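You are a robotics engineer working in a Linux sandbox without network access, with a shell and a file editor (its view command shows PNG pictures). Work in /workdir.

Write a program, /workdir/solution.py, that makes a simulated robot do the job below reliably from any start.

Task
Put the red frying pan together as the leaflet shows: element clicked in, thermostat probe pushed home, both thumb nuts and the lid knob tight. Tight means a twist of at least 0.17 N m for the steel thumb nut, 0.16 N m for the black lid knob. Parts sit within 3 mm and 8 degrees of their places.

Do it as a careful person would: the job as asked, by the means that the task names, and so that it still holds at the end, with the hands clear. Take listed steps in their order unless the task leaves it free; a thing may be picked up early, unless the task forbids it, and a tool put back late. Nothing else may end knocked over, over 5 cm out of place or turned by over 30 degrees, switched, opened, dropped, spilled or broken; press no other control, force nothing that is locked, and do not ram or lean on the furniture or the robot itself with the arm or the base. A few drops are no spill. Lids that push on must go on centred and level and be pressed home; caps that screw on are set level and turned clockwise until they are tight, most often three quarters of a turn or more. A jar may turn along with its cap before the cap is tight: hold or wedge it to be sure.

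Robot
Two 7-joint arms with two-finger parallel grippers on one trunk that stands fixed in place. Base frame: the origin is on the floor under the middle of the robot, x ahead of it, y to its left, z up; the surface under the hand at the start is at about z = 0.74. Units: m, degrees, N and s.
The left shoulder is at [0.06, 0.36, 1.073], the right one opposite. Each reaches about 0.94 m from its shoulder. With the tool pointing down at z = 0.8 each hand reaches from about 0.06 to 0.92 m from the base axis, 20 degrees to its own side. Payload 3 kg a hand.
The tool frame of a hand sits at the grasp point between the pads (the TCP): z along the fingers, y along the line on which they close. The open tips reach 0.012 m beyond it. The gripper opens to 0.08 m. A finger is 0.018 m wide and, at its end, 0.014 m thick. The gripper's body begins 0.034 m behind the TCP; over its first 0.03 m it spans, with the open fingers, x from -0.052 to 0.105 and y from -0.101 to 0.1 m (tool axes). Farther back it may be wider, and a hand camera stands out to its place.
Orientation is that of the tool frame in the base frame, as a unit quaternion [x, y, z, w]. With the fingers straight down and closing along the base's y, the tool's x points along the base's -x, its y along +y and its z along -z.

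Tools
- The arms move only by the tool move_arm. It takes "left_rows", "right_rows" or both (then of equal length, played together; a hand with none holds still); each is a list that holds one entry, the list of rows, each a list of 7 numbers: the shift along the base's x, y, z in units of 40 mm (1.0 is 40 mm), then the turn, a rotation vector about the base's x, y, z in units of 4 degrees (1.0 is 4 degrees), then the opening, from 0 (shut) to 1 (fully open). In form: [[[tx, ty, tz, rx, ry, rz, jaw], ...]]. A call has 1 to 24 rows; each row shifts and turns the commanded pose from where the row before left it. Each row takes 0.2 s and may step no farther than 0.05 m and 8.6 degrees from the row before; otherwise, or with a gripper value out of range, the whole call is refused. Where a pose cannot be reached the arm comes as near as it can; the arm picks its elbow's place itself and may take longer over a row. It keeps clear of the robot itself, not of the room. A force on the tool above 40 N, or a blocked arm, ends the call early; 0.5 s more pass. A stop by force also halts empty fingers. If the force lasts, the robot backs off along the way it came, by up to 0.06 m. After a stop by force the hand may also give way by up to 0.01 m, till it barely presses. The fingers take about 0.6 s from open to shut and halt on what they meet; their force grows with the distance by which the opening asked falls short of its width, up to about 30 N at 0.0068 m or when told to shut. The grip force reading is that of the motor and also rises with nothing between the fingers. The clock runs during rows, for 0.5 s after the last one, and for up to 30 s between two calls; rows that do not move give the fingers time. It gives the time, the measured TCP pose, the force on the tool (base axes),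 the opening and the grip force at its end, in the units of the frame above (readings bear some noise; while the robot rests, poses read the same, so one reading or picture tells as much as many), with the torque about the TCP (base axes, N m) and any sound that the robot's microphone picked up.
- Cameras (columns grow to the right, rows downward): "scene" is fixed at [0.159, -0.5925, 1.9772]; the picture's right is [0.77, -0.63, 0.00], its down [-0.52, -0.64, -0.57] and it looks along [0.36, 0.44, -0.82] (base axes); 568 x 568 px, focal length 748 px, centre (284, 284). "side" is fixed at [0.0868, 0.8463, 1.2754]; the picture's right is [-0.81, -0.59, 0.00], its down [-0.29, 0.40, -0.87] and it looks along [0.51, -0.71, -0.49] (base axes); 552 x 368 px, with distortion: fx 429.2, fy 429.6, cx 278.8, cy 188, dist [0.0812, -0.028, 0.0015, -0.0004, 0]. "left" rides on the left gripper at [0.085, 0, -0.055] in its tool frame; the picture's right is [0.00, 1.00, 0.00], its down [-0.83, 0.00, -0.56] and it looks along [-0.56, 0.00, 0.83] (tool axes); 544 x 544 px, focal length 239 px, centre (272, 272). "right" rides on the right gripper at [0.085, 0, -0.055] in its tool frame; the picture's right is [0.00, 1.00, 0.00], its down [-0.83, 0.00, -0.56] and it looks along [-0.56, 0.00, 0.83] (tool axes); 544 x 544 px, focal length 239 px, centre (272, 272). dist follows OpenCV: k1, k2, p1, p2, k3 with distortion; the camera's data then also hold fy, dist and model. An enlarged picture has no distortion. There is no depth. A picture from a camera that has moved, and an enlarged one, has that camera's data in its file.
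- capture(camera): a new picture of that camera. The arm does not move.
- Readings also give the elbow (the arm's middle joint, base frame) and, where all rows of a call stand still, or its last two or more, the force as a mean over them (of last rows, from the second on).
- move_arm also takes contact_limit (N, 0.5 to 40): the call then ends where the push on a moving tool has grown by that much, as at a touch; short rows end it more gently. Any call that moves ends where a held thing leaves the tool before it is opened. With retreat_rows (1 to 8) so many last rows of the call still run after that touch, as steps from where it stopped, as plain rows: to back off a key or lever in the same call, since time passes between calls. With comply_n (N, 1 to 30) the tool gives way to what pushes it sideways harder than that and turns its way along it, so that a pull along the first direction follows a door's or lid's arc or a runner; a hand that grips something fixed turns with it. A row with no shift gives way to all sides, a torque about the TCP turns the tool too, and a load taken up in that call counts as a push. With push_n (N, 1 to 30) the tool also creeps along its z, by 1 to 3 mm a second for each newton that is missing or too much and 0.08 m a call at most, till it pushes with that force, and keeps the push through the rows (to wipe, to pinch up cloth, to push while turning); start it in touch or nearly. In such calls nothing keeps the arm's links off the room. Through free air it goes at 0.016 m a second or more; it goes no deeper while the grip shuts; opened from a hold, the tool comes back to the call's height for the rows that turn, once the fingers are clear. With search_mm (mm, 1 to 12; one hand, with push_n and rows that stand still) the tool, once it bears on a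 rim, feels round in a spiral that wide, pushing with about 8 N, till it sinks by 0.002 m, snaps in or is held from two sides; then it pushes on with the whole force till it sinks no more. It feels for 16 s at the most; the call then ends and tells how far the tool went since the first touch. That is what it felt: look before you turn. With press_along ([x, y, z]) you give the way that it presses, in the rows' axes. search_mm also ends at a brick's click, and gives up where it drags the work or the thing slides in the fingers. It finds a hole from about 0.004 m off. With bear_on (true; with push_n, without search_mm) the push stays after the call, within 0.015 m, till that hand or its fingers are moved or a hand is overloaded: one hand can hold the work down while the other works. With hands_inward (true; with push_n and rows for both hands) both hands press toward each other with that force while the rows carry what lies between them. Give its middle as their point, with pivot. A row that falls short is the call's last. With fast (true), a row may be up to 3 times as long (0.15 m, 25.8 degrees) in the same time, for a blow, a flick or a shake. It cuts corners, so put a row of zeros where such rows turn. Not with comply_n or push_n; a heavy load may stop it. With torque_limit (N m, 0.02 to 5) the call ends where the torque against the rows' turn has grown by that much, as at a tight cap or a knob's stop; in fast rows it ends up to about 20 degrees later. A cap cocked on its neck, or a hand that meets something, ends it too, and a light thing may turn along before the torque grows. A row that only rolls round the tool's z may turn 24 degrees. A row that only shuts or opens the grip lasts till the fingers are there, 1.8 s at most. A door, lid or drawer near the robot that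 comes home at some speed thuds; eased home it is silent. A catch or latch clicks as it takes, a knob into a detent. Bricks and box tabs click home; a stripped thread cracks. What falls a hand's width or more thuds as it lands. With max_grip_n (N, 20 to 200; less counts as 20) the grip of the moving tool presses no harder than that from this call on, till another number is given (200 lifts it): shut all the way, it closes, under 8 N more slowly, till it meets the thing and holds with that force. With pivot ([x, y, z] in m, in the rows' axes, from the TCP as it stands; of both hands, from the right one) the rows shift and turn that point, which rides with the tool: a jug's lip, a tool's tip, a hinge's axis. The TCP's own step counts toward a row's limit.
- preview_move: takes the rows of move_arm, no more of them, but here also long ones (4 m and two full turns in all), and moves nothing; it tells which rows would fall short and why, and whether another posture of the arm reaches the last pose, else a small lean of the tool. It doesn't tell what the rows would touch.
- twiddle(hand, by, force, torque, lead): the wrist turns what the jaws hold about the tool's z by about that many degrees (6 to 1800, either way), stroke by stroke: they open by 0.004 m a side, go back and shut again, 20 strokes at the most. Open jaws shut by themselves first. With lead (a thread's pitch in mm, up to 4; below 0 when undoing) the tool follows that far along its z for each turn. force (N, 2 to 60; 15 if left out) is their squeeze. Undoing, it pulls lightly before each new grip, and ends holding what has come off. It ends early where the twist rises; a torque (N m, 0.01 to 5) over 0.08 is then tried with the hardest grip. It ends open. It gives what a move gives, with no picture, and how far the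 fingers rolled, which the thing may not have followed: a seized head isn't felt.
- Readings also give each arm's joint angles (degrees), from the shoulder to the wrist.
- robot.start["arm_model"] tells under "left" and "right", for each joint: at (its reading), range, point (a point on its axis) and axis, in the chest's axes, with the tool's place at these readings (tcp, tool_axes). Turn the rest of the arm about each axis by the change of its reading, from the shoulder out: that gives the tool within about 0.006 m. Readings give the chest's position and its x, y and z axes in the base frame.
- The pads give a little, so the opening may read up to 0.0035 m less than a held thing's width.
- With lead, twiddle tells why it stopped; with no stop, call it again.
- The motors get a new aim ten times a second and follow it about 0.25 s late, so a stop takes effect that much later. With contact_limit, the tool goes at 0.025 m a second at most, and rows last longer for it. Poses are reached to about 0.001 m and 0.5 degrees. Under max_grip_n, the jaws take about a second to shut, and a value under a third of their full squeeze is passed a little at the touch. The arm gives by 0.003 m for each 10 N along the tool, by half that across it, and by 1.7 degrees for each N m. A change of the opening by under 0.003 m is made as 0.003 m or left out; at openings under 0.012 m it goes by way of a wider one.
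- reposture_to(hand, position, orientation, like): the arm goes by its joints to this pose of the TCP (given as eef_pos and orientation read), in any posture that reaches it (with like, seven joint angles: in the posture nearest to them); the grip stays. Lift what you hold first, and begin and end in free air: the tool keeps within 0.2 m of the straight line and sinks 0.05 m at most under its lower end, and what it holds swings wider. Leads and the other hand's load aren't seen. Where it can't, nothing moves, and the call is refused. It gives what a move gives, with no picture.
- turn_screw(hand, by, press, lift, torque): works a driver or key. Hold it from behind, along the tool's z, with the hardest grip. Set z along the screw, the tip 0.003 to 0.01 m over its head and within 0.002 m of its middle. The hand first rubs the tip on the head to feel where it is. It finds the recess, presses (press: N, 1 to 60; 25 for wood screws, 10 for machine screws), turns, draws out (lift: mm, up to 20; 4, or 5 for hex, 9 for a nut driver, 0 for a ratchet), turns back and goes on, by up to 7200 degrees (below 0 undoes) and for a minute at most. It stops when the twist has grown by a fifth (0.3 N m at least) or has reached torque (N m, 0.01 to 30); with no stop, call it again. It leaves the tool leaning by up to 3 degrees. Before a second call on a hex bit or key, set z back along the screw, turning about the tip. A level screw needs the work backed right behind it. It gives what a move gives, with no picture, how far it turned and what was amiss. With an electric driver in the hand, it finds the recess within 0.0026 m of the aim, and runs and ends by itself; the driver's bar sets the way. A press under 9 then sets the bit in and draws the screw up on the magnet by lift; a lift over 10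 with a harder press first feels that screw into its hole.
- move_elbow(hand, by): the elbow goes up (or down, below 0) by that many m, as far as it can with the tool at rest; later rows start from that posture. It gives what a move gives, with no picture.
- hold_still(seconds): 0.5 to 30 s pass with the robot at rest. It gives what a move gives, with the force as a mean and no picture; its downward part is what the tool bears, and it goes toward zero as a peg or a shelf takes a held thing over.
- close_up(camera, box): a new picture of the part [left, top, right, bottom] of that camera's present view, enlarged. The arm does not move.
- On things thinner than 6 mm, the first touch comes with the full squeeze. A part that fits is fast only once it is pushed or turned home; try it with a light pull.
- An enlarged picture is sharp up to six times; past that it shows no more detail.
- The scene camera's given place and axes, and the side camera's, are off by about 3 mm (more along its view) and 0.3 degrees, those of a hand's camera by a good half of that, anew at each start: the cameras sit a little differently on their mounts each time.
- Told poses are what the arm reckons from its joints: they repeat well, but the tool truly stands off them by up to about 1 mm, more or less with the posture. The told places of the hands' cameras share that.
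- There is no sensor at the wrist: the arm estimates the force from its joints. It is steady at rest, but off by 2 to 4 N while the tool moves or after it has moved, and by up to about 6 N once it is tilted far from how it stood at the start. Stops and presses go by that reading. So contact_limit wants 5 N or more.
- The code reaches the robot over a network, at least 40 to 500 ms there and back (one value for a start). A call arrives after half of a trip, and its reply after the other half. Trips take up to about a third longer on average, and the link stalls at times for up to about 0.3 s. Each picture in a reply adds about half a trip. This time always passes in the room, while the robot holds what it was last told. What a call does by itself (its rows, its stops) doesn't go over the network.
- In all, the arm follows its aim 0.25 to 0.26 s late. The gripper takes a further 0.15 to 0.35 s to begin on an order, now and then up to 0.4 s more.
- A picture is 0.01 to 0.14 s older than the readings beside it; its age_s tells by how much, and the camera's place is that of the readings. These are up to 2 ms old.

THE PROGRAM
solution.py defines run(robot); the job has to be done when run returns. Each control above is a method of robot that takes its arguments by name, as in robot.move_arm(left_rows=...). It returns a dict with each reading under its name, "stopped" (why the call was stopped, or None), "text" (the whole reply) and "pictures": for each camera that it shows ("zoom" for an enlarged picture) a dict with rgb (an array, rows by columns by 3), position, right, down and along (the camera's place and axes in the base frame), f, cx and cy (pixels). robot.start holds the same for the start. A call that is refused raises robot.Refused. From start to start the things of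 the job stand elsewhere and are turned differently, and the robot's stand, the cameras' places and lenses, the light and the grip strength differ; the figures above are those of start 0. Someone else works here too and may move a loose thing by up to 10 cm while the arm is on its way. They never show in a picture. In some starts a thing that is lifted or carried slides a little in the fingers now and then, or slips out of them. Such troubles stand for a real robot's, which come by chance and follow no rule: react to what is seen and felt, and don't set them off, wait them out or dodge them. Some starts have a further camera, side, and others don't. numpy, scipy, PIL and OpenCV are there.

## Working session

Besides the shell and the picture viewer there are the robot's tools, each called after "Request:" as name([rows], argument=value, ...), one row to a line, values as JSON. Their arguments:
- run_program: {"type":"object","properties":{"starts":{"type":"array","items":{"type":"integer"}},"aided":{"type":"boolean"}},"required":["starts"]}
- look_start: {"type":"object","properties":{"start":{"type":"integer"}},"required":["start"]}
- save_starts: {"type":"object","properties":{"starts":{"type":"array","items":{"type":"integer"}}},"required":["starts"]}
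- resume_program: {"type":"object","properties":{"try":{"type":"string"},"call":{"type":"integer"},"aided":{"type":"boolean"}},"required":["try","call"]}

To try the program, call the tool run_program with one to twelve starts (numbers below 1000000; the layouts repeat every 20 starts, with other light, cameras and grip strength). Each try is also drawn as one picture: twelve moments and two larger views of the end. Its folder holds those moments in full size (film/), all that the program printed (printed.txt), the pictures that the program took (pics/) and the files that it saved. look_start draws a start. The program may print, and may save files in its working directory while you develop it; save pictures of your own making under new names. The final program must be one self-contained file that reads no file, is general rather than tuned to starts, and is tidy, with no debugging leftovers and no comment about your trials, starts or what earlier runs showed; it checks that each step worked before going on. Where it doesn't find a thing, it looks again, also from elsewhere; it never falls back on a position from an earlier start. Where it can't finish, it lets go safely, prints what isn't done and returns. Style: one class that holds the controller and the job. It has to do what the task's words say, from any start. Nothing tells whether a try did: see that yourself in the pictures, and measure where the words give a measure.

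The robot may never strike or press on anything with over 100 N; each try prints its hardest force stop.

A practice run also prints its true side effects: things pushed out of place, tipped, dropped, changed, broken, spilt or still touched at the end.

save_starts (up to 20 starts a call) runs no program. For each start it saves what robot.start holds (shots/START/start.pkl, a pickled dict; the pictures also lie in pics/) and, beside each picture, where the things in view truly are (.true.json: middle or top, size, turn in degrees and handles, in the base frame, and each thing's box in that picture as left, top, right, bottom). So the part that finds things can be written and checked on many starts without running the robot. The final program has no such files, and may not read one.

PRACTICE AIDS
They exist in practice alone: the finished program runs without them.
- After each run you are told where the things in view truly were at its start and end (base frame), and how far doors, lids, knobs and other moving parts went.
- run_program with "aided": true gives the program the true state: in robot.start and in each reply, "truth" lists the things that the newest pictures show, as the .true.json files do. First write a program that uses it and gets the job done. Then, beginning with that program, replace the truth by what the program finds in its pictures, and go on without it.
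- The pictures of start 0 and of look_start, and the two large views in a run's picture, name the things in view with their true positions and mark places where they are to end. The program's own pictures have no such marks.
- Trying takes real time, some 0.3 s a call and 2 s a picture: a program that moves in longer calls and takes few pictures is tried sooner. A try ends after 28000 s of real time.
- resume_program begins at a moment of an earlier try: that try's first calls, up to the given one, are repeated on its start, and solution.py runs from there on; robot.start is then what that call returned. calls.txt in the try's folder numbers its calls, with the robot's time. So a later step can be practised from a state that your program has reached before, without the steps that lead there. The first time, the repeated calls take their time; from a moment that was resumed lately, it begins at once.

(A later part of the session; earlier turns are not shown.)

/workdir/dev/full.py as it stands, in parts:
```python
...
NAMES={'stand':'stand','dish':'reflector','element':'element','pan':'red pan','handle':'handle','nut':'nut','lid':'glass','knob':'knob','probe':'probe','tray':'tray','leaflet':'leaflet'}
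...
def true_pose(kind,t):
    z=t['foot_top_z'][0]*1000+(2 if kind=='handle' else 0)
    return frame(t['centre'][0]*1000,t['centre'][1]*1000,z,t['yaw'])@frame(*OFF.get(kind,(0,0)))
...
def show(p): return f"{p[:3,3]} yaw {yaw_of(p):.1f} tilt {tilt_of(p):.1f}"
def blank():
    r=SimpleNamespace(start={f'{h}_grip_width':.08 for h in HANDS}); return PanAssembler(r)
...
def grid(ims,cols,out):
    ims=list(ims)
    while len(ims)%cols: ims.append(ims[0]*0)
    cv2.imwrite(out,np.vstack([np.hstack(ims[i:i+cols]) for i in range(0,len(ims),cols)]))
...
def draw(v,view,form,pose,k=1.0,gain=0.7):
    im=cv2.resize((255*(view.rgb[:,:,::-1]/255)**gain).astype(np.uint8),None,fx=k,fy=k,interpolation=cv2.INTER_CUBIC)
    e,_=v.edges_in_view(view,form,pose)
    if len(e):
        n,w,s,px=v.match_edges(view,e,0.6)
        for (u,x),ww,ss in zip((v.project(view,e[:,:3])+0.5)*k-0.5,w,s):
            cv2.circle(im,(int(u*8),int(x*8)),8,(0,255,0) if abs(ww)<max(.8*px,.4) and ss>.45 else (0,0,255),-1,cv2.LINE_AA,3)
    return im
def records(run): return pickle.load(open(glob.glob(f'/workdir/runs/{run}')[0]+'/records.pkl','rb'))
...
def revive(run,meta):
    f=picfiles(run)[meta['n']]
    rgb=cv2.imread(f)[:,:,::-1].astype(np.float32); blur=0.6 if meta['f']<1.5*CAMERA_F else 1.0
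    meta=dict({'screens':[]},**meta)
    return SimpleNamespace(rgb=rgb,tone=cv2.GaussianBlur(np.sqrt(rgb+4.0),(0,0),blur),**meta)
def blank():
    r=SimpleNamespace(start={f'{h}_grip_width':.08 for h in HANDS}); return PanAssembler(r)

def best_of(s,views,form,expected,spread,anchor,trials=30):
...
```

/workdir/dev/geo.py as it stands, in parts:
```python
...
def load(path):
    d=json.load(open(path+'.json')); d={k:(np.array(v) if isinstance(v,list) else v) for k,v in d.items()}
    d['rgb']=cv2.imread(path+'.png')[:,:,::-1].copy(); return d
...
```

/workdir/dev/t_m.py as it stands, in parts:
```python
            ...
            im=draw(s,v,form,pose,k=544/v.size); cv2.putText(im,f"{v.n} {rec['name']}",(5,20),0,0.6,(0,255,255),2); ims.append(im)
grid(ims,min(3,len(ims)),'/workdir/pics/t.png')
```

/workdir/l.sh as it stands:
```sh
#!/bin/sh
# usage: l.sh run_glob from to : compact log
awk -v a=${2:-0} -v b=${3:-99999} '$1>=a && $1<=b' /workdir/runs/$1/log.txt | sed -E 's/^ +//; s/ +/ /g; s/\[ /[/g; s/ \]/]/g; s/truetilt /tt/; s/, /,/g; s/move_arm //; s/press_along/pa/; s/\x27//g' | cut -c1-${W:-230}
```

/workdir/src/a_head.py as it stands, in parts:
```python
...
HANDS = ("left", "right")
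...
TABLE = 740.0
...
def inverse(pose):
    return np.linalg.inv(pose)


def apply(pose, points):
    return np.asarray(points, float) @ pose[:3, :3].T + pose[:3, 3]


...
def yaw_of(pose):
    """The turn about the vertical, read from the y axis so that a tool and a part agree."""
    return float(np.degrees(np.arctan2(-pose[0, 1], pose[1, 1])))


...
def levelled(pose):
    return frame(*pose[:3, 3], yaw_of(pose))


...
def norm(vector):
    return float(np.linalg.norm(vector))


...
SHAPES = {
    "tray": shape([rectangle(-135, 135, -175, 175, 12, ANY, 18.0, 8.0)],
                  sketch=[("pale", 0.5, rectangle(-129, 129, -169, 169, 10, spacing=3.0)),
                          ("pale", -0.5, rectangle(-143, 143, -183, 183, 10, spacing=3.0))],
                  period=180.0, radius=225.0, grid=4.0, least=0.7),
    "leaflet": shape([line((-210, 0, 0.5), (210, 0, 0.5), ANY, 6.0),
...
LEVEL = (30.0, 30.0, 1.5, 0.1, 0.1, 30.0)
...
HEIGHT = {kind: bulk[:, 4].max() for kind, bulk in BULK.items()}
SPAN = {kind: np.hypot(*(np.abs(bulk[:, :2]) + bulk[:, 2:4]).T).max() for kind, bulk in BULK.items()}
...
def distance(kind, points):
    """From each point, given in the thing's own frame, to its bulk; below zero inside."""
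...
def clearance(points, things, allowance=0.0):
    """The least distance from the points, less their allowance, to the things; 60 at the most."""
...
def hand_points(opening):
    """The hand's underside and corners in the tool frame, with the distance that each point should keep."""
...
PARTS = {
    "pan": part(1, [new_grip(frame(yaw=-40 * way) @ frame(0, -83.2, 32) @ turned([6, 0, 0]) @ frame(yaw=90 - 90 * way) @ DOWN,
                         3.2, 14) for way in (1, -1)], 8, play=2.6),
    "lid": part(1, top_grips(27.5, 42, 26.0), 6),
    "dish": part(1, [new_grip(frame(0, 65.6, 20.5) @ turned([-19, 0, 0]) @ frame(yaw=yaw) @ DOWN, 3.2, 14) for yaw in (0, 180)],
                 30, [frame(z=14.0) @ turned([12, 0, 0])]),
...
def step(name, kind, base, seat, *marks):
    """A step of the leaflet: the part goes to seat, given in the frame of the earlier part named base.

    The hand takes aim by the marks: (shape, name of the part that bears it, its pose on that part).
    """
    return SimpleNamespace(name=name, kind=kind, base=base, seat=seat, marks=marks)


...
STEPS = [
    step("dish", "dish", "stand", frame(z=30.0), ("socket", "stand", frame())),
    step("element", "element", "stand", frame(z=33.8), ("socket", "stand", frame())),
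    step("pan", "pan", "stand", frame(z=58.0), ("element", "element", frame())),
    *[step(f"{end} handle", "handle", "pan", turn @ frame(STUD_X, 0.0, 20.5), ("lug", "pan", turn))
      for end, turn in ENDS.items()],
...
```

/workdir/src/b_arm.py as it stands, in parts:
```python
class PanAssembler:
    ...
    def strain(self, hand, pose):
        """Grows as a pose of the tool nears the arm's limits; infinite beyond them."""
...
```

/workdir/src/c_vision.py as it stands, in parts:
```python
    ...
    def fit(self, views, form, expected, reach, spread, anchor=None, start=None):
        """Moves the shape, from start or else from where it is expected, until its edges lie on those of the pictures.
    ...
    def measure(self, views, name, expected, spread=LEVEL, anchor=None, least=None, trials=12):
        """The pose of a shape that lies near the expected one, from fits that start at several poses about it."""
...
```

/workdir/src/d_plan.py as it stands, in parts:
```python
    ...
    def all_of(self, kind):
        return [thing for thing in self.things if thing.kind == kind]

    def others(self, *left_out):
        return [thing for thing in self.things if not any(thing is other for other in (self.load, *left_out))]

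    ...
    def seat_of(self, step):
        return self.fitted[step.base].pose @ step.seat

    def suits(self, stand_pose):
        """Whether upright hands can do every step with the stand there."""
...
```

Request:
run_program(starts=[57], aided=true)

```text
start 57: the program ran to its end; ended at 171 s after 58 calls; force stops 0; side effects: none; picture: runs/041_start57/film.png
truly, at the start (base frame, m): frying pan stand middle [0.451, 0.089, 0.783], turned -84.0 degrees; reflector dish middle [0.366, 0.472, 0.752], turned -88.0 degrees; red pan middle [0.541, 0.421, 0.772], turned -88.0 degrees; side handle middle [0.436, -0.129, 0.755], turned -90.0 degrees; side handle middle [0.358, -0.129, 0.755], turned -90.0 degrees; round glass lid middle [0.555, -0.253, 0.77], turned -90.0 degrees; grey thermostat probe middle [0.39, -0.23, 0.761], turned -90.0 degrees; heating element middle [0.378, 0.339, 0.755], turned -88.0 degrees; steel thumb nut middle [0.6, -0.117, 0.751], turned -90.0 degrees; steel thumb nut middle [0.463, -0.052, 0.747], turned 37.0 degrees; black lid knob middle [0.355, -0.292, 0.759], turned 124.0 degrees; cream enamel tray middle [0.48, -0.215, 0.746], turned -90.0 degrees; frying pan leaflet middle [0.784, 0.168, 0.873], turned -90.0 degrees; white enamel tray middle [0.465, 0.419, 0.746], turned -88.0 degrees
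truly, at the end (base frame, m): frying pan stand middle [0.451, 0.089, 0.783], turned -84.0 degrees; reflector dish middle [0.366, 0.472, 0.752], turned -88.0 degrees; red pan middle [0.541, 0.421, 0.772], turned -88.0 degrees; side handle middle [0.436, -0.129, 0.755], turned -90.0 degrees; side handle middle [0.358, -0.129, 0.755], turned -90.0 degrees; round glass lid middle [0.555, -0.253, 0.77], turned -90.0 degrees; grey thermostat probe middle [0.39, -0.23, 0.761], turned -90.0 degrees; heating element middle [0.378, 0.339, 0.755], turned -88.0 degrees; steel thumb nut middle [0.6, -0.117, 0.751], turned -90.0 degrees; steel thumb nut middle [0.463, -0.052, 0.747], turned 37.0 degrees; black lid knob middle [0.355, -0.292, 0.759], turned 124.0 degrees; frying pan leaflet middle [0.784, 0.168, 0.873], turned -90.0 degrees; white enamel tray middle [0.465, 0.419, 0.746], turned -88.0 degrees; cream enamel tray middle [0.48, -0.215, 0.746], turned -90.0 degrees
l 484 349 1085 0 0 : 6 -22 -4 140 -2 62 3
l 725 350 1085 0 0 : 5 21 -4 89 2 71 0
l 690 89 1085 0 0 : 21 25 3 82 -1 73 24
park l -5 -55 -22 154 -18 80 -15
r 485 -200 1086 0 0 : 9 -17 11 135 4 62 18
r 725 -201 1086 0 0 : 7 24 8 83 -4 73 15
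r 515 61 1085 0 0 : 25 12 19 101 -4 67 45
r 484 90 980 0 0 : 28 18 20 109 -7 54 51
r 487 26 979 40 0 : 20 11 23 119 -6 50 7
park r -14 -53 -16 154 -13 78 -21
l 483 -124 880 -75 0 : 39 30 10 106 -7 44 -22
l 464 -53 880 -75 14 : 40 26 8 111 -12 57 -20
l 463 -53 880 -75 14 : 40 26 8 111 -12 56 -20
l 383 -33 880 -105 13 : 41 15 12 129 -19 46 -37
l 517 23 880 -69 0 : 29 20 7 124 -4 37 -30
l 435 40 880 -69 0 : 31 10 9 139 -3 32 -26
l 519 93 954 0 0 : 26 6 4 130 -1 44 31
l 644 60 880 -23 0 : 24 32 3 102 -2 46 5
l 631 142 880 -24 0 : 19 25 2 114 -1 41 -2
l 419 418 880 -45 0 : -1 -8 -9 163 -3 25 -52
l 412 518 880 -45 19 : -6 2 -20 146 9 51 -78
l 414 518 880 -45 19 : -6 2 -20 146 9 50 -77
l 601 144 880 -23 11 : 20 22 -0 119 17 41 -17
l 644 58 893 -23 0 : 33 31 -6 102 5 47 1
l 561 95 893 -23 0 : 34 18 -6 124 4 39 3
l 584 16 880 -84 0 : 28 28 5 110 -4 42 -48
l 510 53 880 -83 0 : 28 16 6 129 -3 35 -47
l 379 263 880 -88 0 : 17 -13 -0 168 -2 26 -70
l 378 339 880 -88 0 : 11 -16 -9 170 -5 25 -82
l 378 338 880 -88 0 : 11 -16 -9 171 -5 25 -81
l 576 92 880 -83 0 : 27 21 0 121 0 37 -56
l 585 16 885 -83 0 : 32 27 2 110 -1 43 -49
l 511 53 885 -83 0 : 32 16 3 128 -1 36 -48
l 535 29 884 -123 0 : 26 21 9 121 -5 39 -85
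l 502 105 885 -123 0 : 21 11 9 135 -3 33 -91
l 522 397 972 -129 0 : 4 -6 -9 142 -2 45 -132
l 477 471 880 -128 6 : 3 1 -18 153 12 24 -154
l 476 472 880 -128 6 : 2 1 -18 153 12 23 -154
l 507 139 880 -122 7 : 24 9 2 142 1 23 -96
l 561 65 1025 -121 0 : 25 8 5 115 -1 57 -90
l 505 97 1026 -82 0 : 26 -2 5 128 1 54 -52
l 598 -94 931 -83 0 : 37 36 4 88 -3 57 -41
l 523 -57 931 -83 0 : 37 22 5 110 -2 47 -40
l 435 -202 880 -89 0 : 50 35 8 97 -6 48 -29
l 435 -111 880 -90 0 : 44 24 8 116 -5 40 -34
l 435 -111 880 -90 0 : 44 24 8 116 -5 41 -35
l 590 -19 897 -84 1 : 33 29 3 104 -2 46 -47
l 601 -111 928 -83 0 : 38 38 4 84 -3 58 -40
l 526 -75 928 -83 0 : 38 25 5 106 -3 49 -38
park l -5 -55 -22 154 -18 80 -15
r 356 -51 880 89 0 : 31 1 15 151 -0 28 -43
r 356 -110 880 90 0 : 28 -5 12 158 2 27 -52
r 356 -110 880 90 0 : 29 -5 12 159 4 26 -53
r 357 -149 880 179 0 : 34 -8 1 163 1 25 -144
park r -36 -50 2 154 2 76 -35
l 572 128 930 -83 0 : 35 14 -11 123 4 44 -61
```

```bash
cd /workdir; for s in 50 67 68 69 53; do echo "== $s"; W=150 ./l.sh 037_start$s | grep -E 'set_aside| aside|SETBACK|== fit_part (first h|second h|probe)|fetch (handle|probe)|drag' | head -14; done
cat >> dev/full.py <<'E'
def state(run,n=None):
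    S=pickle.load(open(glob.glob(f'/workdir/runs/{run}')[0]+'/states.pkl','rb'))
    s=blank(); vars(s).update(pickle.loads(S[max(k for k in S if n is None or k<=n)])); return s
def plot(things,out,tools=(),box=(250,950,-450,650)):
    k=1.0; x0,x1,y0,y1=box
    X,Y=np.meshgrid(np.arange(x1,x0,-1.),np.arange(y1,y0,-1.),indexing='ij'); H=np.zeros(X.shape)
    for t in things:
        m=(abs(X-t.pose[0,3])<SPAN[t.kind]+3)&(abs(Y-t.pose[1,3])<SPAN[t.kind]+3)
        P=apply(inverse(levelled(t.pose)),np.c_[X[m],Y[m],np.zeros(m.sum())]); h=H[m]
        for z in np.arange(1,HEIGHT[t.kind],3.):
            P[:,2]=z; h=np.where(distance(t.kind,P)<0,np.maximum(h,z+t.pose[2,3]-TABLE),h)
        H[m]=h
    im=cv2.applyColorMap(np.clip(H*1.8+30*(H>0),0,255).astype(np.uint8),cv2.COLORMAP_TURBO)
    for tool,op in tools:
        for x,y,z in apply(tool,hand_points(op)[0]): cv2.circle(im,(int(y1-y),int(x1-x)),1,(255,255,255),-1)
    if out: cv2.imwrite(out,im)
    return im
E
cat > dev/t_r.py <<'E'
from full import *
ims=[]
for st in (50,67,68,69,53,58):
    s=state(f'037_start{st}'); ims.append(cv2.resize(plot(s.things,None),None,fx=.5,fy=.5,interpolation=cv2.INTER_AREA)); cv2.putText(ims[-1],str(st),(5,20),0,.7,(255,255,255),2)
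grid(ims,2,'/workdir/pics/t.png')
E
cd dev; python3 t_r.py
```

```text
== 50
31 86 SETBACK the pictures dont show the dish where it was expected
114 227 == fit_part first handle real 502
114 227 set_aside handle [519.9 -155.7 743.4] y-89.7 t0.0
114 227 fetch handle left grip [0. 0. 23.] y-0.0 t0.0 w 39.7
129 252 aside True [520.6 -176.2 742.5] y-89.6 t0.3
129 252 set_aside handle [520.6 -176.2 742.5] y-89.6 t0.3
129 252 fetch handle left grip [0. 0. 23.] y-0.0 t0.0 w 39.7
146 276 aside True [520.2 -176.6 743.1] y-89.3 t0.0
146 276 SETBACK no hand can take the first handle to its place
147 278 == fit_part first handle real 563
147 278 set_aside handle [520.2 -176.6 743.1] y-89.3 t0.0
147 278 fetch handle left grip [0. 0. 23.] y-0.0 t0.0 w 39.7
163 300 aside True [519.7 -177.3 742.9] y-89.2 t0.1
163 300 set_aside handle [519.7 -177.3 742.9] y-89.2 t0.1
== 67
27 83 SETBACK the pictures dont show the socket where it was expected
108 238 == fit_part first handle real 511
112 244 fetch handle left grip [0. 0. 24.8] y-0.0 t14.0 w 39.7
134 284 == fit_part second handle real 563
134 284 set_aside handle [470.6 -103.6 744.5] y-90.0 t0.0
134 284 aside False [470.6 -103.6 744.5] y-90.0 t0.0
134 284 SETBACK no hand can take the second handle to its place
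135 312 == fit_part second handle real 605
135 312 set_aside handle [470.6 -103.6 744.5] y-90.0 t0.0
135 312 aside False [470.6 -103.6 744.5] y-90.0 t0.0
135 312 SETBACK no hand can take the second handle to its place
136 339 == fit_part second handle real 644
136 339 set_aside handle [470.6 -103.6 744.5] y-90.0 t0.0
136 339 aside False [470.6 -103.6 744.5] y-90.0 t0.0
== 68
23 68 set_aside nut [530.3 15.3 740.6] y0.0 t0.0
32 93 SETBACK the right hand was stopped on its way
40 107 set_aside nut [531.6 15.3 739.3] y90.0 t0.0
44 116 SETBACK the pictures dont show the nut where it was expected
47 124 set_aside nut [461.6 47.6 740.6] y90.0 t0.0
64 184 aside True [381.8 47.6 740.] y-90.1 t0.2
140 304 == fit_part first handle real 634
140 304 set_aside handle [411.8 -56.2 744.6] y-89.8 t0.0
140 304 fetch handle right grip [0. 0. 23.] y180.0 t0.0 w 39.7
158 334 aside True [412.1 -76.4 744.] y-89.6 t0.1
158 334 set_aside handle [412.1 -76.4 744.] y-89.6 t0.1
158 334 fetch handle left grip [0. 0. 23.] y-0.0 t0.0 w 39.7
174 363 aside True [411.8 -76.4 742.2] y-89.7 t0.3
174 363 SETBACK no hand can take the first handle to its place
== 69
22 65 set_aside nut [574.4 -86. 740.7] y-0.0 t0.0
39 101 aside True [634.1 -85.9 740.] y105.1 t0.1
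120 244 == fit_part first handle real 521
120 244 set_aside handle [397.7 -158.8 744.8] y-91.1 t0.0
120 244 fetch handle left grip [0. 0. 23.] y-0.0 t0.0 w 39.7
137 272 aside True [398.5 -179.2 742.4] y-91.0 t0.1
137 272 set_aside handle [398.5 -179.2 742.4] y-91.0 t0.1
137 272 fetch handle left grip [0. 0. 23.] y-0.0 t0.0 w 39.7
155 298 aside True [398.8 -179. 742.3] y-90.8 t0.2
155 298 SETBACK no hand can take the first handle to its place
156 300 == fit_part first handle real 584
156 300 set_aside handle [398.8 -179. 742.3] y-90.8 t0.2
156 300 fetch handle left grip [0. 0. 23.] y-0.0 t0.0 w 39.7
173 324 aside True [398.1 -179.2 742.3] y-90.6 t0.1
== 53
58 145 SETBACK the pictures dont show the element where it was expected
113 242 == fit_part first handle real 549
117 248 fetch handle left grip [0. 0. 23.] y-0.0 t0.0 w 39.7
140 289 == fit_part second handle real 606
145 300 fetch handle right grip [0. 0. 23.] y180.0 t0.0 w 39.7
359 1150 == fit_part probe real 2083
359 1150 set_aside probe [387.9 -261.4 742.9] y18.9 t0.0
359 1150 aside False [387.9 -261.4 742.9] y18.9 t0.0
359 1150 SETBACK no hand can take the probe to its place
360 1176 == fit_part probe real 2122
360 1176 set_aside probe [387.9 -261.4 742.9] y18.9 t0.0
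360 1176 aside False [387.9 -261.4 742.9] y18.9 t0.0
360 1176 SETBACK no hand can take the probe to its place
361 1203 == fit_part probe real 2164
```

View /workdir/pics/t.png

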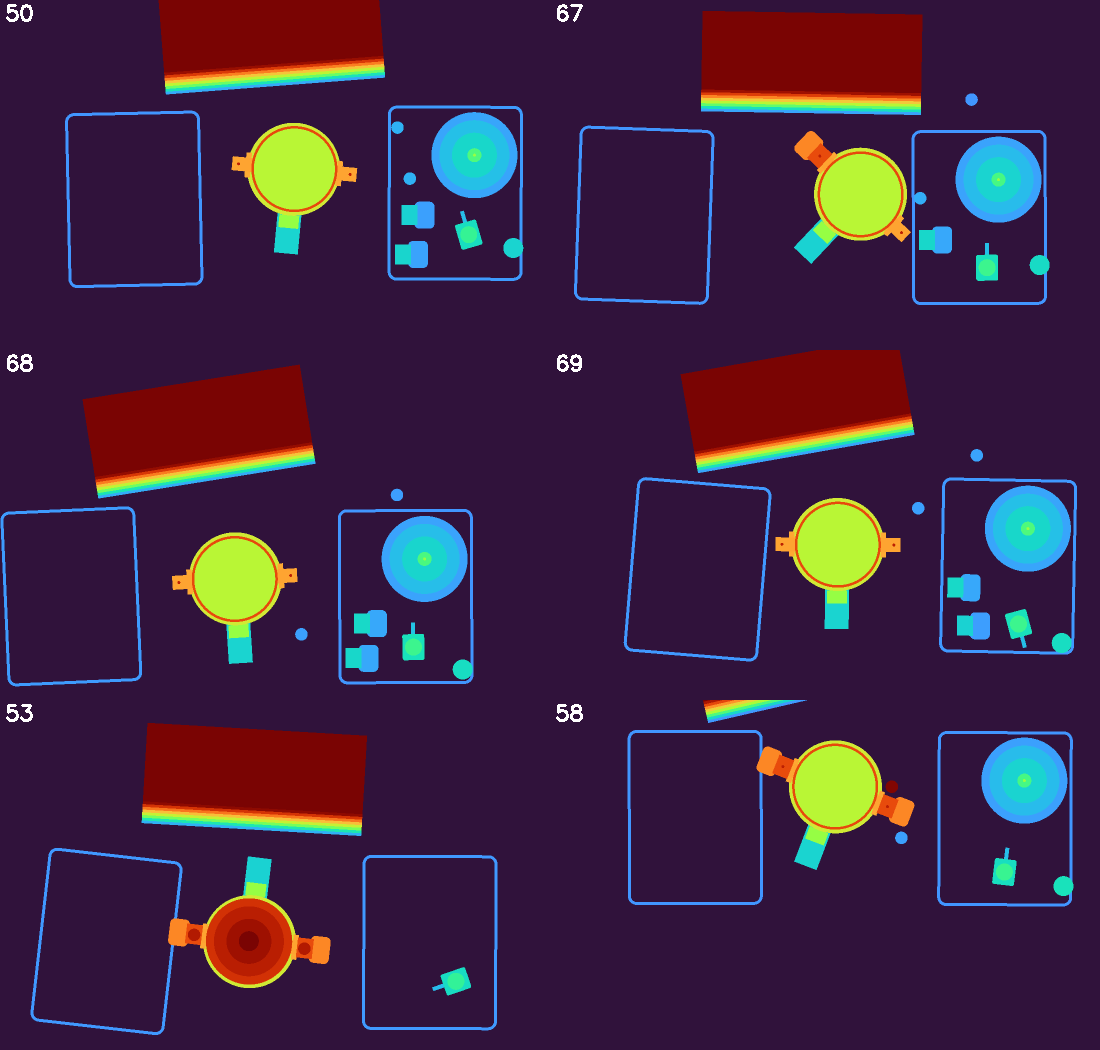

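```bash
cd /workdir/dev; cat > t_r.py <<'E'
from full import *
for st,name in ((50,'first handle'),(68,'first handle'),(69,'first handle'),(67,'second handle'),(53,'probe')):
    s=state(f'037_start{st}'); step=[x for x in STEPS if x.name==name][0]; goal=s.seat_of(step); print(st,'goal',show(goal),'stand',show(s.fitted['stand'].pose),'pan',show(s.fitted['pan'].pose),'balked',len(s.balked))
    for thing in [t for t in s.others(*s.fitted.values()) if t.kind==step.kind][:1]:
        for hand in HANDS:
            out=[]
            for g in PARTS[step.kind].grips[::5]:
                pts,al=hand_points(g.opening)
                def gap(tool): return min((round(clearance(apply(tool,pts),[o],al),1),o.kind) for o in s.others(thing))
                tk=thing.pose@g.pose; pt=goal@g.pose
                out.append(f"y{yaw_of(g.pose):.0f}: {s.strain(hand,tk):.1f} {gap(tk)} / {s.strain(hand,pt):.1f} {gap(pt)}")
            print('  ',hand[0],' | '.join(out).replace('np.float64',''))
E
python3 t_r.py; cd ..; W=170 ./l.sh 037_start67 22 40;  W=170 ./l.sh 037_start50 98 114
```

```text
50 goal [623.  173.2 818.5] yaw 84.6 tilt 0.0 stand [612.  63. 740.] yaw -95.4 tilt 0.0 pan [612.3  61.7 798. ] yaw 84.6 tilt 0.0 balked 0
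   l y-0: 0.0 ((10.1), 'handle') / inf ((6.2), 'stand') | y180: inf ((10.1), 'handle') / 0.0 ((6.2), 'stand') | y90: 0.2 ((3.4), 'tray') / 0.5 ((-1.2), 'pan') | y-90: 0.1 ((3.4), 'tray') / 0.0 ((-1.2), 'pan')
   r y-0: inf ((10.1), 'handle') / 0.5 ((6.2), 'stand') | y180: 0.0 ((10.1), 'handle') / inf ((6.2), 'stand') | y90: 0.1 ((3.4), 'tray') / 0.6 ((-1.2), 'pan') | y-90: 0.4 ((3.4), 'tray') / 0.7 ((-1.2), 'pan')
68 goal [485.4 292.7 818.5] yaw 93.6 tilt 0.0 stand [492.9 179.8 740. ] yaw -86.2 tilt 0.0 pan [492.5 181.  798. ] yaw 93.6 tilt 0.0 balked 0
   l y-0: 0.0 ((0.8), 'handle') / inf ((8.1), 'stand') | y180: inf ((0.8), 'handle') / 0.0 ((8.1), 'stand') | y90: 0.2 ((7.6), 'tray') / 0.6 ((-1.2), 'pan') | y-90: 0.1 ((7.6), 'tray') / 0.0 ((-1.2), 'pan')
   r y-0: inf ((0.8), 'handle') / 0.6 ((8.1), 'stand') | y180: 0.0 ((0.8), 'handle') / inf ((8.1), 'stand') | y90: 0.1 ((7.6), 'tray') / 0.7 ((-1.2), 'pan') | y-90: 0.2 ((7.6), 'tray') / 0.8 ((-1.2), 'pan')
69 goal [562.  186.7 818.5] yaw 89.6 tilt 0.0 stand [561.5  75.4 740. ] yaw -90.6 tilt 0.0 pan [561.2  74.7 798. ] yaw 89.6 tilt 0.0 balked 0
   l y-0: 0.0 ((6.7), 'tray') / inf ((6.7), 'stand') | y180: inf ((6.7), 'tray') / 0.0 ((6.7), 'stand') | y90: 0.3 ((9.2), 'tray') / 0.4 ((-1.2), 'pan') | y-90: 0.1 ((9.2), 'tray') / 0.0 ((-1.2), 'pan')
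   r y-0: inf ((6.7), 'tray') / 0.0 ((6.7), 'stand') | y180: 0.0 ((6.7), 'tray') / inf ((6.7), 'stand') | y90: 0.1 ((9.2), 'tray') / 0.1 ((-1.2), 'pan') | y-90: 0.3 ((9.2), 'tray') / 0.2 ((-1.2), 'pan')
67 goal [485.1 -52.5 818.5] yaw -133.1 tilt 0.0 stand [562.   29.4 740. ] yaw -133.4 tilt 0.0 pan [561.6  29.2 798. ] yaw 46.9 tilt 0.0 balked 0
   l y-0: 0.0 ((-14.5), 'pan') / 0.0 ((7.5), 'stand') | y180: inf ((-16.8), 'pan') / 0.8 ((7.5), 'stand') | y90: 0.2 ((-15.9), 'pan') / 0.0 ((-1.2), 'pan') | y-90: 0.1 ((-15.9), 'pan') / 0.8 ((-1.2), 'pan')
   r y-0: inf ((-14.5), 'pan') / 1.1 ((7.5), 'stand') | y180: 0.0 ((-16.8), 'pan') / 0.0 ((7.5), 'stand') | y90: 0.1 ((-15.9), 'pan') / 0.6 ((-1.2), 'pan') | y-90: 0.3 ((-15.9), 'pan') / 0.0 ((-1.2), 'pan')
53 goal [609.8 133.9 766.6] yaw 83.0 tilt 0.0 stand [467.2 151.4 740. ] yaw 83.0 tilt 0.0 pan [467.3 152.  798. ] yaw 82.9 tilt 0.0 balked 0
   l y90: 1.0 ((41.0), 'tray') / 0.5 ((-6.4), 'leaflet') | y-90: 0.0 ((41.0), 'tray') / 0.0 ((-25.3), 'lid')
   r y90: 0.0 ((41.0), 'tray') / 0.1 ((-6.4), 'leaflet') | y-90: 0.7 ((41.0), 'tray') / 0.2 ((-25.3), 'lid')
22 65 M stand [20,22] sup 0.61/20 [525.1 104.5 742.] y-133.4 t0.0 d[0.4 -0.9 2.] err [0.7 0.1 2.] y-0.4 tt0
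22 65 == clear_the_way real 318
22 65 == fit_part dish real 322
27 83 M socket [25,27] sup 0.12/20 FAILED
27 83 SETBACK the pictures dont show the socket where it was expected
27 83 BACK_OFF
28 87 LOCATE stand [525.1 104.5 740.] y-133.4 t0.0
30 90 find stand 1 [[561.3 30.5 740.6] y-132.9 t0.1 err [-0.1 0.1 0.6] y0.1 tt0]
30 90 == fit_part dish real 346
34 99 M socket [32,34] sup 1.00/1 [561.6 30.4 739.7] y-132.9 t0.0 d[0.5 0.1 -0.3] 
34 99 fetch dish left grip [0. 65.6 20.5] y180.0 t19.0 w 3.2
36 104 M dish [36] sup 0.92/1 [425.5 521.1 743.9] y135.0 t0.0 d[1.1 -1. -0.3] err [-1.5 0.1 -0.1] y0.0 tt0
38 107 M dish [36,38] sup 0.85/3 [425.5 521.2 743.9] y135.0 t0.0 d[-0. 0. -0.] err [-1.5 0.2 -0.1] y-0.0 tt0
102 206 M pan [102] sup 0.74/9 [630.7 382.7 777.6] y93.6 t0.6 d[1.6 -1.6 0.3] err [0.7 0.7 2.6] y-0.4 tt1
102 206 held off [-0.9 -2.1 0.2] [0.1 -0.5 2.3] w 3.0
104 211 M pan [104] sup 0.69/11 [612.5 61.9 830.5] y84.6 t0.4 d[-0.1 -0.4 -0.3] err [0.5 -1.1 0.5] y-0.4 tt0
104 211 held off [-1.3 -2.1 -0.1] [0.1 -0.5 2.3] w 3.0
108 218 > l {contact_limit: 6.0} [680.1 108.6 829.6] y-57.8 t6.4 F [-1.0,0.3,-2.9] T [0.06,-0.17,0.23] w 3.0 STOP:w 7 (left hand): the force on the tool changed by as muc
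108 218 touch_down 0.0 xy [-0.4 -0.7]
108 218 let_go [611.6 62.3 798.] y84.6 t0.1
114 227 M pan [112,114] sup 0.91/1 [612.3 61.7 797.6] y84.6 t0.3 d[0.8 -0.6 -0.4] err [0.3 -1.3 -0.4] y-0.4 tt0
114 227 inspect pan True [1.3 0.5 -0.4] tilt 0.3
114 227 == fit_part first handle real 502
114 227 set_aside handle [519.9 -155.7 743.4] y-89.7 t0.0
114 227 fetch handle left grip [0. 0. 23.] y-0.0 t0.0 w 39.7
```

```bash
cd /workdir; W=150 ./l.sh 037_start53 18 64 | grep -vE 'held|find (tray|dish|elem|pan|lid|nut|knob|handle)'; cd dev; cat > t_r.py <<'E'
from full import *
s=state('037_start53',30); print(show(s.fitted['stand'].pose), s.suits(s.fitted['stand'].pose))
s=state('037_start53'); print(show(s.fitted['stand'].pose), s.suits(s.fitted['stand'].pose))
step=STEPS[-1]; thing=s.all_of('probe')[0]
for g in PARTS['probe'].grips:
    pts,al=hand_points(g.opening)
    def gap(tool): return min((round(float(clearance(apply(tool,pts),[o],al)),1),o.kind) for o in s.others(thing))
    print(show(g.pose),[gap(s.seat_of(step)@st@g.pose) for st in PARTS['probe'].stations])
E
python3 t_r.py
```

```text
18 26 find stand 1 [[468.3 152.3 740.7] y83.0 t0.0 err [-0.5 0.8 0.7] y-0.0 tt0]
18 26 find leaflet 1 [[699.3 147.2 743.8] y-93.4 t0.0 err [-0.3 1.2 3.8] y-0.4 tt0]
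18 26 find probe 1 [[387.9 -261.4 742.9] y18.9 t0.0 err [0.6 -0.2 -1.1] y179.9 tt0]
18 26 == place_stand real 299
23 68 M stand [21,23] sup 0.68/20 [467.6 152.6 740.9] y83.1 t0.0 d[-0.7 0.2 0.9] err [-1.1 1. 0.9] y0.1 tt0
23 68 == clear_the_way real 374
23 68 == fit_part dish real 379
27 99 M socket [25,27] sup 1.00/1 [467.5 152.6 740.4] y83.1 t0.0 d[-0.1 0. 0.4] 
27 99 fetch dish left grip [0. 65.6 20.5] y-0.0 t19.0 w 3.2
29 104 M dish [29] sup 0.98/1 [376.4 504.7 743.9] y-60.0 t0.0 d[-0. -0.2 -0.6] err [-0.6 -0.3 -0.1] y0.0 tt0
31 106 M dish [29,31] sup 0.97/1 [376.4 504.8 743.9] y-60.0 t0.1 d[-0. 0.1 -0.] err [-0.6 -0.2 -0.1] y0.0 tt0
38 115 M dish [38] sup 0.92/1 [377.7 505.3 774.7] y-59.9 t3.7 d[1.4 -0.2 -3.] err [-0.3 0.3 6.7] y-0.0 tt4
40 120 M dish [40] sup 0.86/3 [467.2 152. 838.5] y-66.8 t11.7 d[-0.2 -0.2 -0.3] err [1.2 1. 18.5] y-0.0 tt12
44 128 touch_down -3.9 xy [-0.8 -0.]
44 128 let_go [466.7 152.5 780.1] y-66.8 t12.2
50 135 M dish [48,50] sup 0.92/1 [466.1 153.3 770.] y-66.8 t0.1 d[-0.6 0.8 -0.] err [-0.9 0.3 -0.] y-0.0 tt0
50 135 inspect dish True [0.6 1.5 -0.] tilt 0.1
50 135 == fit_part element real 433
54 140 M socket [52,54] sup 0.95/1 [467.5 152.6 740.3] y83.1 t0.0 d[-0.1 0.1 0.3] 
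54 140 fetch element left grip [0. 0. 23.5] y-0.0 t0.0 w 19.5
56 143 M element [56] sup 0.99/1 [369.1 371.9 744.] y-96.5 t0.0 d[-0.3 -0.1 0.5] err [-0.9 0.9 0.] y0.5 tt0
58 145 M element [56,58] sup 0.05/20 FAILED
58 145 SETBACK the pictures dont show the element where it was expected
58 145 BACK_OFF
59 152 LOCATE element [369.4 372. 743.6] y-96.2 t0.0
61 157 == fit_part element real 456
[467.6 152.6 740. ] yaw 83.1 tilt 0.0 False
[467.2 151.4 740. ] yaw 83.0 tilt 0.0 False
[ 0.  -5.  21.5] yaw 90.0 tilt 0.0 [(-29.9, 'leaflet'), (-6.4, 'leaflet')]
[ 0.  -5.  23.3] yaw 90.0 tilt 14.0 [(-43.2, 'leaflet'), (-19.8, 'leaflet')]
[ 0.  -5.  23.3] yaw 90.0 tilt 14.0 [(-10.1, 'leaflet'), (-1.9, 'lid')]
[ 0.  -5.  24.2] yaw 90.0 tilt 26.0 [(-51.9, 'leaflet'), (-31.1, 'leaflet')]
[ 0.  -5.  24.2] yaw 90.0 tilt 26.0 [(0.9, 'lid'), (-6.0, 'lid')]
[ 0.  -5.  21.5] yaw -90.0 tilt 0.0 [(-19.3, 'lid'), (-25.3, 'lid')]
[ 0.  -5.  23.3] yaw -90.0 tilt 14.0 [(-30.7, 'lid'), (-45.5, 'lid')]
[ 0.  -5.  23.3] yaw -90.0 tilt 14.0 [(1.3, 'leaflet'), (-2.1, 'lid')]
[ 0.  -5.  24.2] yaw -90.0 tilt 26.0 [(-31.8, 'lid'), (-60.8, 'lid')]
[ 0.  -5.  24.2] yaw -90.0 tilt 26.0 [(-18.8, 'leaflet'), (4.3, 'leaflet')]
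```

```bash
cd /workdir/dev; cat t_m.py; cat tune.py; cat > t_m2.py <<'E'
from full import *
s=blank(); ims=[]
for a in sys.argv[1:]:
    run,n=a.split('@'); run=run if '_' in run else '037_start'+run
    r=[r for r in records(run) if r['n']==int(n) and r['what']=='measure'][-1]
    views=[revive(run,m) for m in r['views']]
    for v in views: s.mount[v.hand]=inverse(v.tool)@v.camera
    form=SHAPES[r['name']]; spread=r['a'][0] if r['a'] else LEVEL
    pose=best_of(s,views,form,r['pose'],spread,r['a'][1] if len(r['a'])>1 else None,10)
    for v in views:
        print(a,r['name'],round(s.fit([v],form,pose,1.5,spread)[1],2))
        im=cv2.resize(draw(s,v,form,pose,1.0),(330,330),interpolation=cv2.INTER_AREA); cv2.putText(im,a,(4,16),0,.5,(255,255,0),1); ims.append(im)
grid(ims,4,'/workdir/pics/t.png')
E
python3 t_m2.py 56@415 58@255 50@31 53@58
```

```text
"usage: run n1 n2 ... : draws measure records ending at call n"
from full import *
run=sys.argv[1]; ims=[]; s=blank()
for rec in records(run):
    if rec['what']=='measure' and str(rec['n']) in sys.argv[2:]:
        views=[revive(run,m) for m in rec['views']]; form=SHAPES[rec['name']]
        for v in views: s.mount[v.hand]=inverse(v.tool)@v.camera
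        pose=rec['result']
        if pose is None:
            a=list(rec['a'])+[LEVEL,None][len(rec['a']):]; pose=s.measure(views,rec['name'],rec['pose'],a[0],a[1],0.01,40) if 0 else best_of(s,views,form,rec['pose'],a[0],a[1])
        for v in views:
            im=draw(s,v,form,pose,k=544/v.size); cv2.putText(im,f"{v.n} {rec['name']}",(5,20),0,0.6,(0,255,255),2); ims.append(im)
grid(ims,min(3,len(ims)),'/workdir/pics/t.png')
from full import *
def cases(runs,name,pick=lambda r:True):
    out=[]
    for run in [d.split('/')[-1] for g in runs for d in sorted(glob.glob('/workdir/runs/'+g))]:
        try: recs=records(run)
        except Exception: continue
        for rec in recs:
            if rec['what']=='measure' and rec['name']==name and pick(rec):
                rec['run']=run; rec['v']=[revive(run,m) for m in rec['views']]; out.append(rec)
    return out
def setup(s,rec):
    for v in rec['v']: s.mount[v.hand]=inverse(v.tool)@v.camera
def truth_of(rec,kind,near):
    T=[(true_pose(kind,t),t) for v in rec['v'] for t in v.truth if NAMES[kind] in t['name']]
    return min(T,key=lambda e:norm((e[0]-near)[:3,3])) if T else (None,None)
def softscore(s,views,form,pose):
    tot=[]
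    for v in views:
        e,n=s.edges_in_view(v,form,pose)
        if len(e)<5: continue
        _,w,st,px=s.match_edges(v,e,0.8); tot.append((np.exp(-(w/max(.6*px,.3))**2)*np.clip(st/.6,0,1)).mean())
    return np.mean(tot) if tot else 0
def tune(build,params,steps,recs,starts,spreads,rounds=3):
    s=blank(); poses=list(starts)
    def ev(p,keep=False):
        form=build(**p); tot=[]
        for i,rec in enumerate(recs):
            setup(s,rec); q,sup=s.fit(rec['v'],form,starts[i],1.5,spreads[i][0],spreads[i][1],poses[i])
            if keep: poses[i]=q; print('   ',rec['run'],rec['n'],show(q),round(sup,2),(q-starts[i])[:3,3])
            tot.append(softscore(s,rec['v'],form,q))
        return np.mean(tot)
    best=ev(params,True); print('start',round(best,3))
    for r in range(rounds):
        for k,d in steps.items():
            for sign in (1,-1):
                gain=False
                while True:
                    p=dict(params); p[k]=round(p[k]+sign*d/(1+r),2); v=ev(p)
                    if v>best+1e-3: best,params,gain=v,p,True
                    else: break
                if gain: break
        print(r,round(best,3),params,flush=True)
    ev(params,True); return params
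def picture(form,recs,starts,spreads,cols=2,size=700):
    s=blank(); ims=[]
    for rec,p,sp in zip(recs,starts,spreads):
        setup(s,rec); q,sup=s.fit(rec['v'],form,p,3,*sp); q,sup=s.fit(rec['v'],form,p,1.5,*sp,q)
        for v in rec['v']:
            im=draw(s,v,form,q,k=size/v.size,gain=.55); cv2.putText(im,f"{rec['run']} {v.n} {sup:.2f}",(5,20),0,0.6,(0,255,255),2); ims.append(im[:size,:size])
    grid(ims,cols,'/workdir/pics/t.png')
best 0.57 [545.5  84.  881.1] yaw 88.6 tilt 0.0
56@415 knob 0.99
56@415 knob 0.84
best 0.66 [778.3 -32.4 849. ] yaw 60.4 tilt 0.0
58@255 nut 0.99
58@255 nut 0.89
best 0.56 [452.6 436.6 744.3] yaw -45.0 tilt 0.1
50@31 dish 0.97
50@31 dish 0.98
best 0.03 [369.1 371.9 744. ] yaw -96.5 tilt 0.0
53@58 element 0.99
53@58 element 0.07
```

View /workdir/pics/t.png

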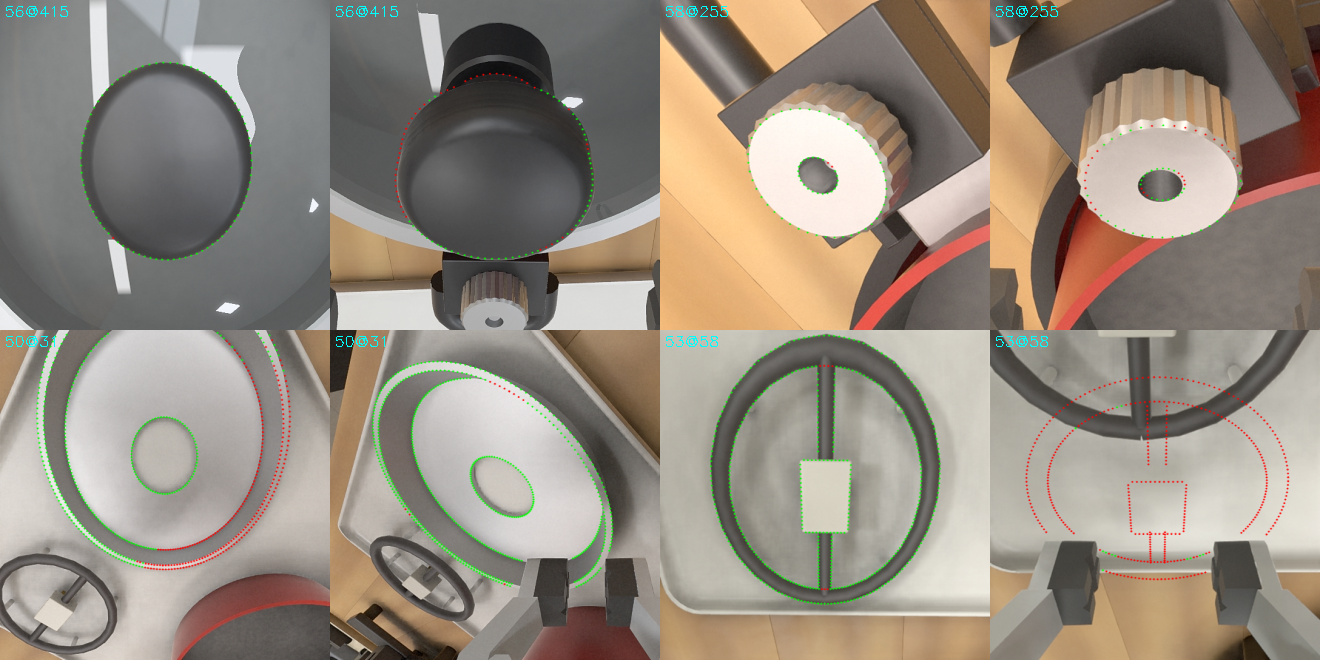

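```bash
cd /workdir; for f in $(grep -l "left the tool" runs/*/log.txt); do r=$(basename $(dirname $f)); echo "== $r"; W=400 ./l.sh $r | grep -B3 -A7 "left the tool" | grep -vE 'BACK_OFF|SETBACK|held off|== ' | sed -E 's/ F \[.*STOP/ STOP/; s/ d\[[^]]*\]//; s/sup [0-9./]+ //; s/\{.*//' | cut -c1-120; done
```

```text
== 031_start47
66 143 M element [66] FAILED
68 148 > l 
69 150 LOCATE element [473.4 267.1 740.] y-111.2 t0.0
71 155 find element 1 []
84 179 find element 1 []
97 205 find element 1 []
98 212 LOCATE element [473.4 267.1 740.] y-111.2 t0.0
== 037_start50
181 326 fetch handle left grip [0. 0. 23.] y-0.0 t0.0 w 39.7
183 328 M handle [183] [520.2 -175.7 743.7] y-90.6 t0.1 err [-1.2 0.3 -0.3] y0.4 tt0
185 331 M handle [183,185] [520.3 -175.7 743.7] y-90.6 t0.1 err [-1. 0.3 -0.3] y0.4 tt0
189 339 > l 
190 341 LOCATE handle [519.7 -176.2 744.] y-90.6 t0.0
194 352 find handle 1 [[520. -167.6 745.3] y-90.1 t0.0 err [-1. 0.4 1.3] y-0.1 tt0]
194 352 set_aside handle [520. -167.6 745.3] y-90.1 t0.0
194 352 fetch handle left grip [0. 0. 23.] y-0.0 t0.0 w 39.7
== 037_start51
66 164 M dish [64,66] [369.5 451.7 745.2] y135.0 t0.1 err [-1.5 0.7 1.2] y-0.0 tt0
73 174 M dish [73] [367.8 452.1 776.1] y135.1 t4.1 err [-1.2 0.1 8.1] y0.0 tt4
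74 175 > r 
75 177 LOCATE dish [368.2 451.2 744.] y135.2 t0.0
79 187 find dish 1 [[348.5 429.9 746.9] y0.0 t0.1 err [-0.5 -0.1 3.9] y-0.0 tt4]
83 193 M socket [81,83] [531.6 59.6 740.4] y-87.7 t0.0 
83 193 fetch dish left grip [0. 65.6 20.5] y-0.0 t19.0 w 3.2
== 037_start55
44 133 M nut [42,44] [505. 1.9 745.1] y90.0 t0.0 err [-0. 0.9 1.1] y0.0 tt0
51 144 M nut [51] [505.7 1.9 780.7] y90.0 t0.2 err [0.7 0.9 1.7] y0.0 tt0
52 146 > r 
53 148 LOCATE nut [559.5 -33.5 744.] y63.1 t0.0
55 151 find nut 1 [[532.1 -17.4 742.6] y-0.0 t0.0 err [0.1 1.6 -1.4] y-0.0 tt0]
55 151 set_aside handle [420. -3.4 745.2] y-90.1 t0.0
55 151 fetch handle right grip [0. 0. 23.] y180.0 t0.0 w 39.7
== 037_start68
23 68 fetch nut right grip [0. 0. 15.] y-0.0 t0.0 w 23.7
26 84 M nut [26] [530.7 14.7 740.] y90.0 t0.0 err [-0.3 0.7 -0.] y-0.0 tt0
28 86 M nut [26,28] [531.1 14.7 740.7] y90.0 t0.0 err [0.1 0.7 0.7] y-0.0 tt0
32 93 > r 
35 98 > r 
35 98 let_go [531.4 15. 751.7] y90.0 t0.0
38 103 LOCATE nut [531.4 15. 751.7] y90.0 t0.0
40 107 find nut 1 [[531.6 15.3 739.3] y0.0 t0.0 err [-0.4 1.3 -0.7] y0.0 tt0]
--
265 488 fetch handle right grip [0. 0. 23.] y180.0 t0.0 w 39.7
267 490 M handle [267] [410.5 -76.4 744.8] y-89.7 t0.2 err [-1.5 0.6 0.8] y0.3 tt0
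269 492 M handle [267,269] [410.6 -76.4 744.7] y-89.8 t0.2 err [-1.4 0.6 0.7] y0.2 tt0
273 499 > r 
276 504 > r 
276 504 let_go [410.4 -76.2 757.9] y-89.8 t0.2
279 509 LOCATE handle [410.4 -76.2 757.9] y-89.8 t0.2
281 514 find handle 1 [[403.3 -73.1 744.9] y-90.1 t0.0 err [-1.7 0.9 0.9] y-0.1 tt0]
--
310 561 M handle [308,310] [402.9 -92.9 743.5] y-0.3 t0.3 err [-1.1 -0.9 -0.5] y-0.3 tt0
316 570 M handle [316] [403.3 -92.6 778.7] y-0.4 t0.3 err [-0.7 -0.6 0.7] y-0.4 tt0
317 571 > l 
320 580 END real 942
```

```bash
cd /workdir; grep -h calibrate runs/03[0-7]*/log.txt | awk '{print $5}' | sort | uniq -c; W=100 ./l.sh 040_start57 | head -3; W=110 ./l.sh 040_start57 | tail -8 | head -3; grep -h "crack\|thud" runs/*/log.txt | sed -E 's/.*heard.: .//' | cut -c1-60 | sort | uniq -c
cat > dev/t_reg.py <<'E'
"regression of measure on recorded cases: t_reg.py glob out"
from full import *
import collections
s=blank(); out=[]
for run in [d.split('/')[-1] for d in sorted(glob.glob('/workdir/runs/'+sys.argv[1]))]:
    for r in records(run):
        if r['what']!='measure' or len(r['views'])<2: continue
        views=[revive(run,m) for m in r['views']]
        for v in views: s.mount[v.hand]=inverse(v.tool)@v.camera
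        t=time.time(); name=r['name']; spread=r['a'][0] if r['a'] else LEVEL
        if hasattr(s,'best_fit'): p,sup=s.best_fit(views,name,r['pose'],spread)
        else:
            try: p=s.measure(views,name,r['pose'],spread,trials=20); sup=s.fit(views,SHAPES[name],r['pose'],1.5,spread,None,p)[1]
            except Setback: p,sup=r['pose'],0
        e=None
        if name in NAMES:
            T=[(true_pose(name,x),x) for x in views[-1].truth if NAMES[name] in x['name']]
            if T:
                q,x=min(T,key=lambda e:norm((e[0]-p)[:3,3])); e=(p-q)[:3,3] if x['tilt']<1 else None
        out.append((run,r['n'],name,sup,e,time.time()-t,p))
pickle.dump(out,open(sys.argv[2],'wb'))
for name in SHAPES:
    o=[x for x in out if x[2]==name]
    if not o: continue
    S=np.array([x[3] for x in o]); E=np.array([x[4] for x in o if x[4] is not None and x[3]>.5 and norm(x[4])<8]).reshape(-1,3)
    print(f"{name:8s} n{len(o):3d} sup med {np.median(S):.2f} low {np.round(np.sort(S)[:5],2).tolist()} t {np.mean([x[5] for x in o]):.2f}",f"xy {np.sqrt((E[:,:2]**2).sum(1).mean()):.2f} z {E[:,2].mean():.2f}+-{E[:,2].std():.2f}" if len(E) else '')
E
cd dev; time python3 t_reg.py '037_*' /tmp/reg_old.pkl
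```

```text
     32 True
2 485 > twiddle r {by: 120.0,torque: 0.17,force: 60,lead: 1.0} [588.6 -20.2 864.3] y-38.9 t0.1 F [2.
6 499 > twiddle r {by: 120.0,torque: 0.17,force: 60,lead: 1.0} [588.6 -20.2 863.7] y-38.3 t0.1 F [2.
10 513 > twiddle r {by: 120.0,torque: 0.17,force: 60,lead: 1.0} [588.4 -20.1 863.3] y-38.5 t0.1 F [2
112 875 > twiddle r {by: 120.0,torque: 0.17,force: 60,lead: 1.0} [588. -20.1 858.7] y71.4 t0.2 F [1.8,0.0,-2.4
116 892 > twiddle r {by: 120.0,torque: 0.17,force: 60,lead: 1.0} [587.9 -20.2 858.5] y70.0 t0.2 F [1.9,-0.7,-2
122 911 > twiddle r {by: 120.0,torque: 0.17,force: 60,lead: 1.0} [588.3 -21. 858.2] y70.0 t0.3 F [2.5,0.4,-1.4
stand    n 16 sup med 0.71 low [0.0, 0.61, 0.63, 0.67, 0.68] t 2.95 xy 1.32 z 1.49+-0.48
socket   n 30 sup med 1.00 low [0.0, 0.0, 0.83, 0.95, 0.96] t 0.22 
dish     n 26 sup med 0.86 low [0.0, 0.0, 0.0, 0.0, 0.0] t 1.24 xy 0.93 z 0.19+-0.39
element  n 30 sup med 0.95 low [0.0, 0.0, 0.7, 0.8, 0.81] t 0.77 xy 0.84 z 0.55+-0.37
pan      n 18 sup med 0.86 low [0.72, 0.75, 0.77, 0.79, 0.82] t 1.02 xy 1.22 z -0.41+-0.32
rim      n  3 sup med 0.89 low [0.88, 0.88, 0.91] t 0.28 
lug      n 12 sup med 0.78 low [0.67, 0.68, 0.72, 0.73, 0.77] t 0.66 
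stud     n  9 sup med 0.88 low [0.0, 0.68, 0.77, 0.86, 0.88] t 0.21 
handle   n 67 sup med 0.92 low [0.0, 0.0, 0.0, 0.7, 0.73] t 0.35 xy 1.39 z -0.03+-0.65
nut      n 41 sup med 0.96 low [0.0, 0.0, 0.76, 0.77, 0.86] t 0.26 xy 0.84 z 0.59+-0.58
lid      n  9 sup med 0.90 low [0.76, 0.78, 0.8, 0.84, 0.9] t 0.61 xy 0.81 z 0.07+-0.29
knob     n  8 sup med 0.89 low [0.0, 0.0, 0.82, 0.84, 0.94] t 0.55 xy 0.81 z 0.67+-0.66
real	3m10.561s
user	3m7.652s
sys	0m0.764s
```

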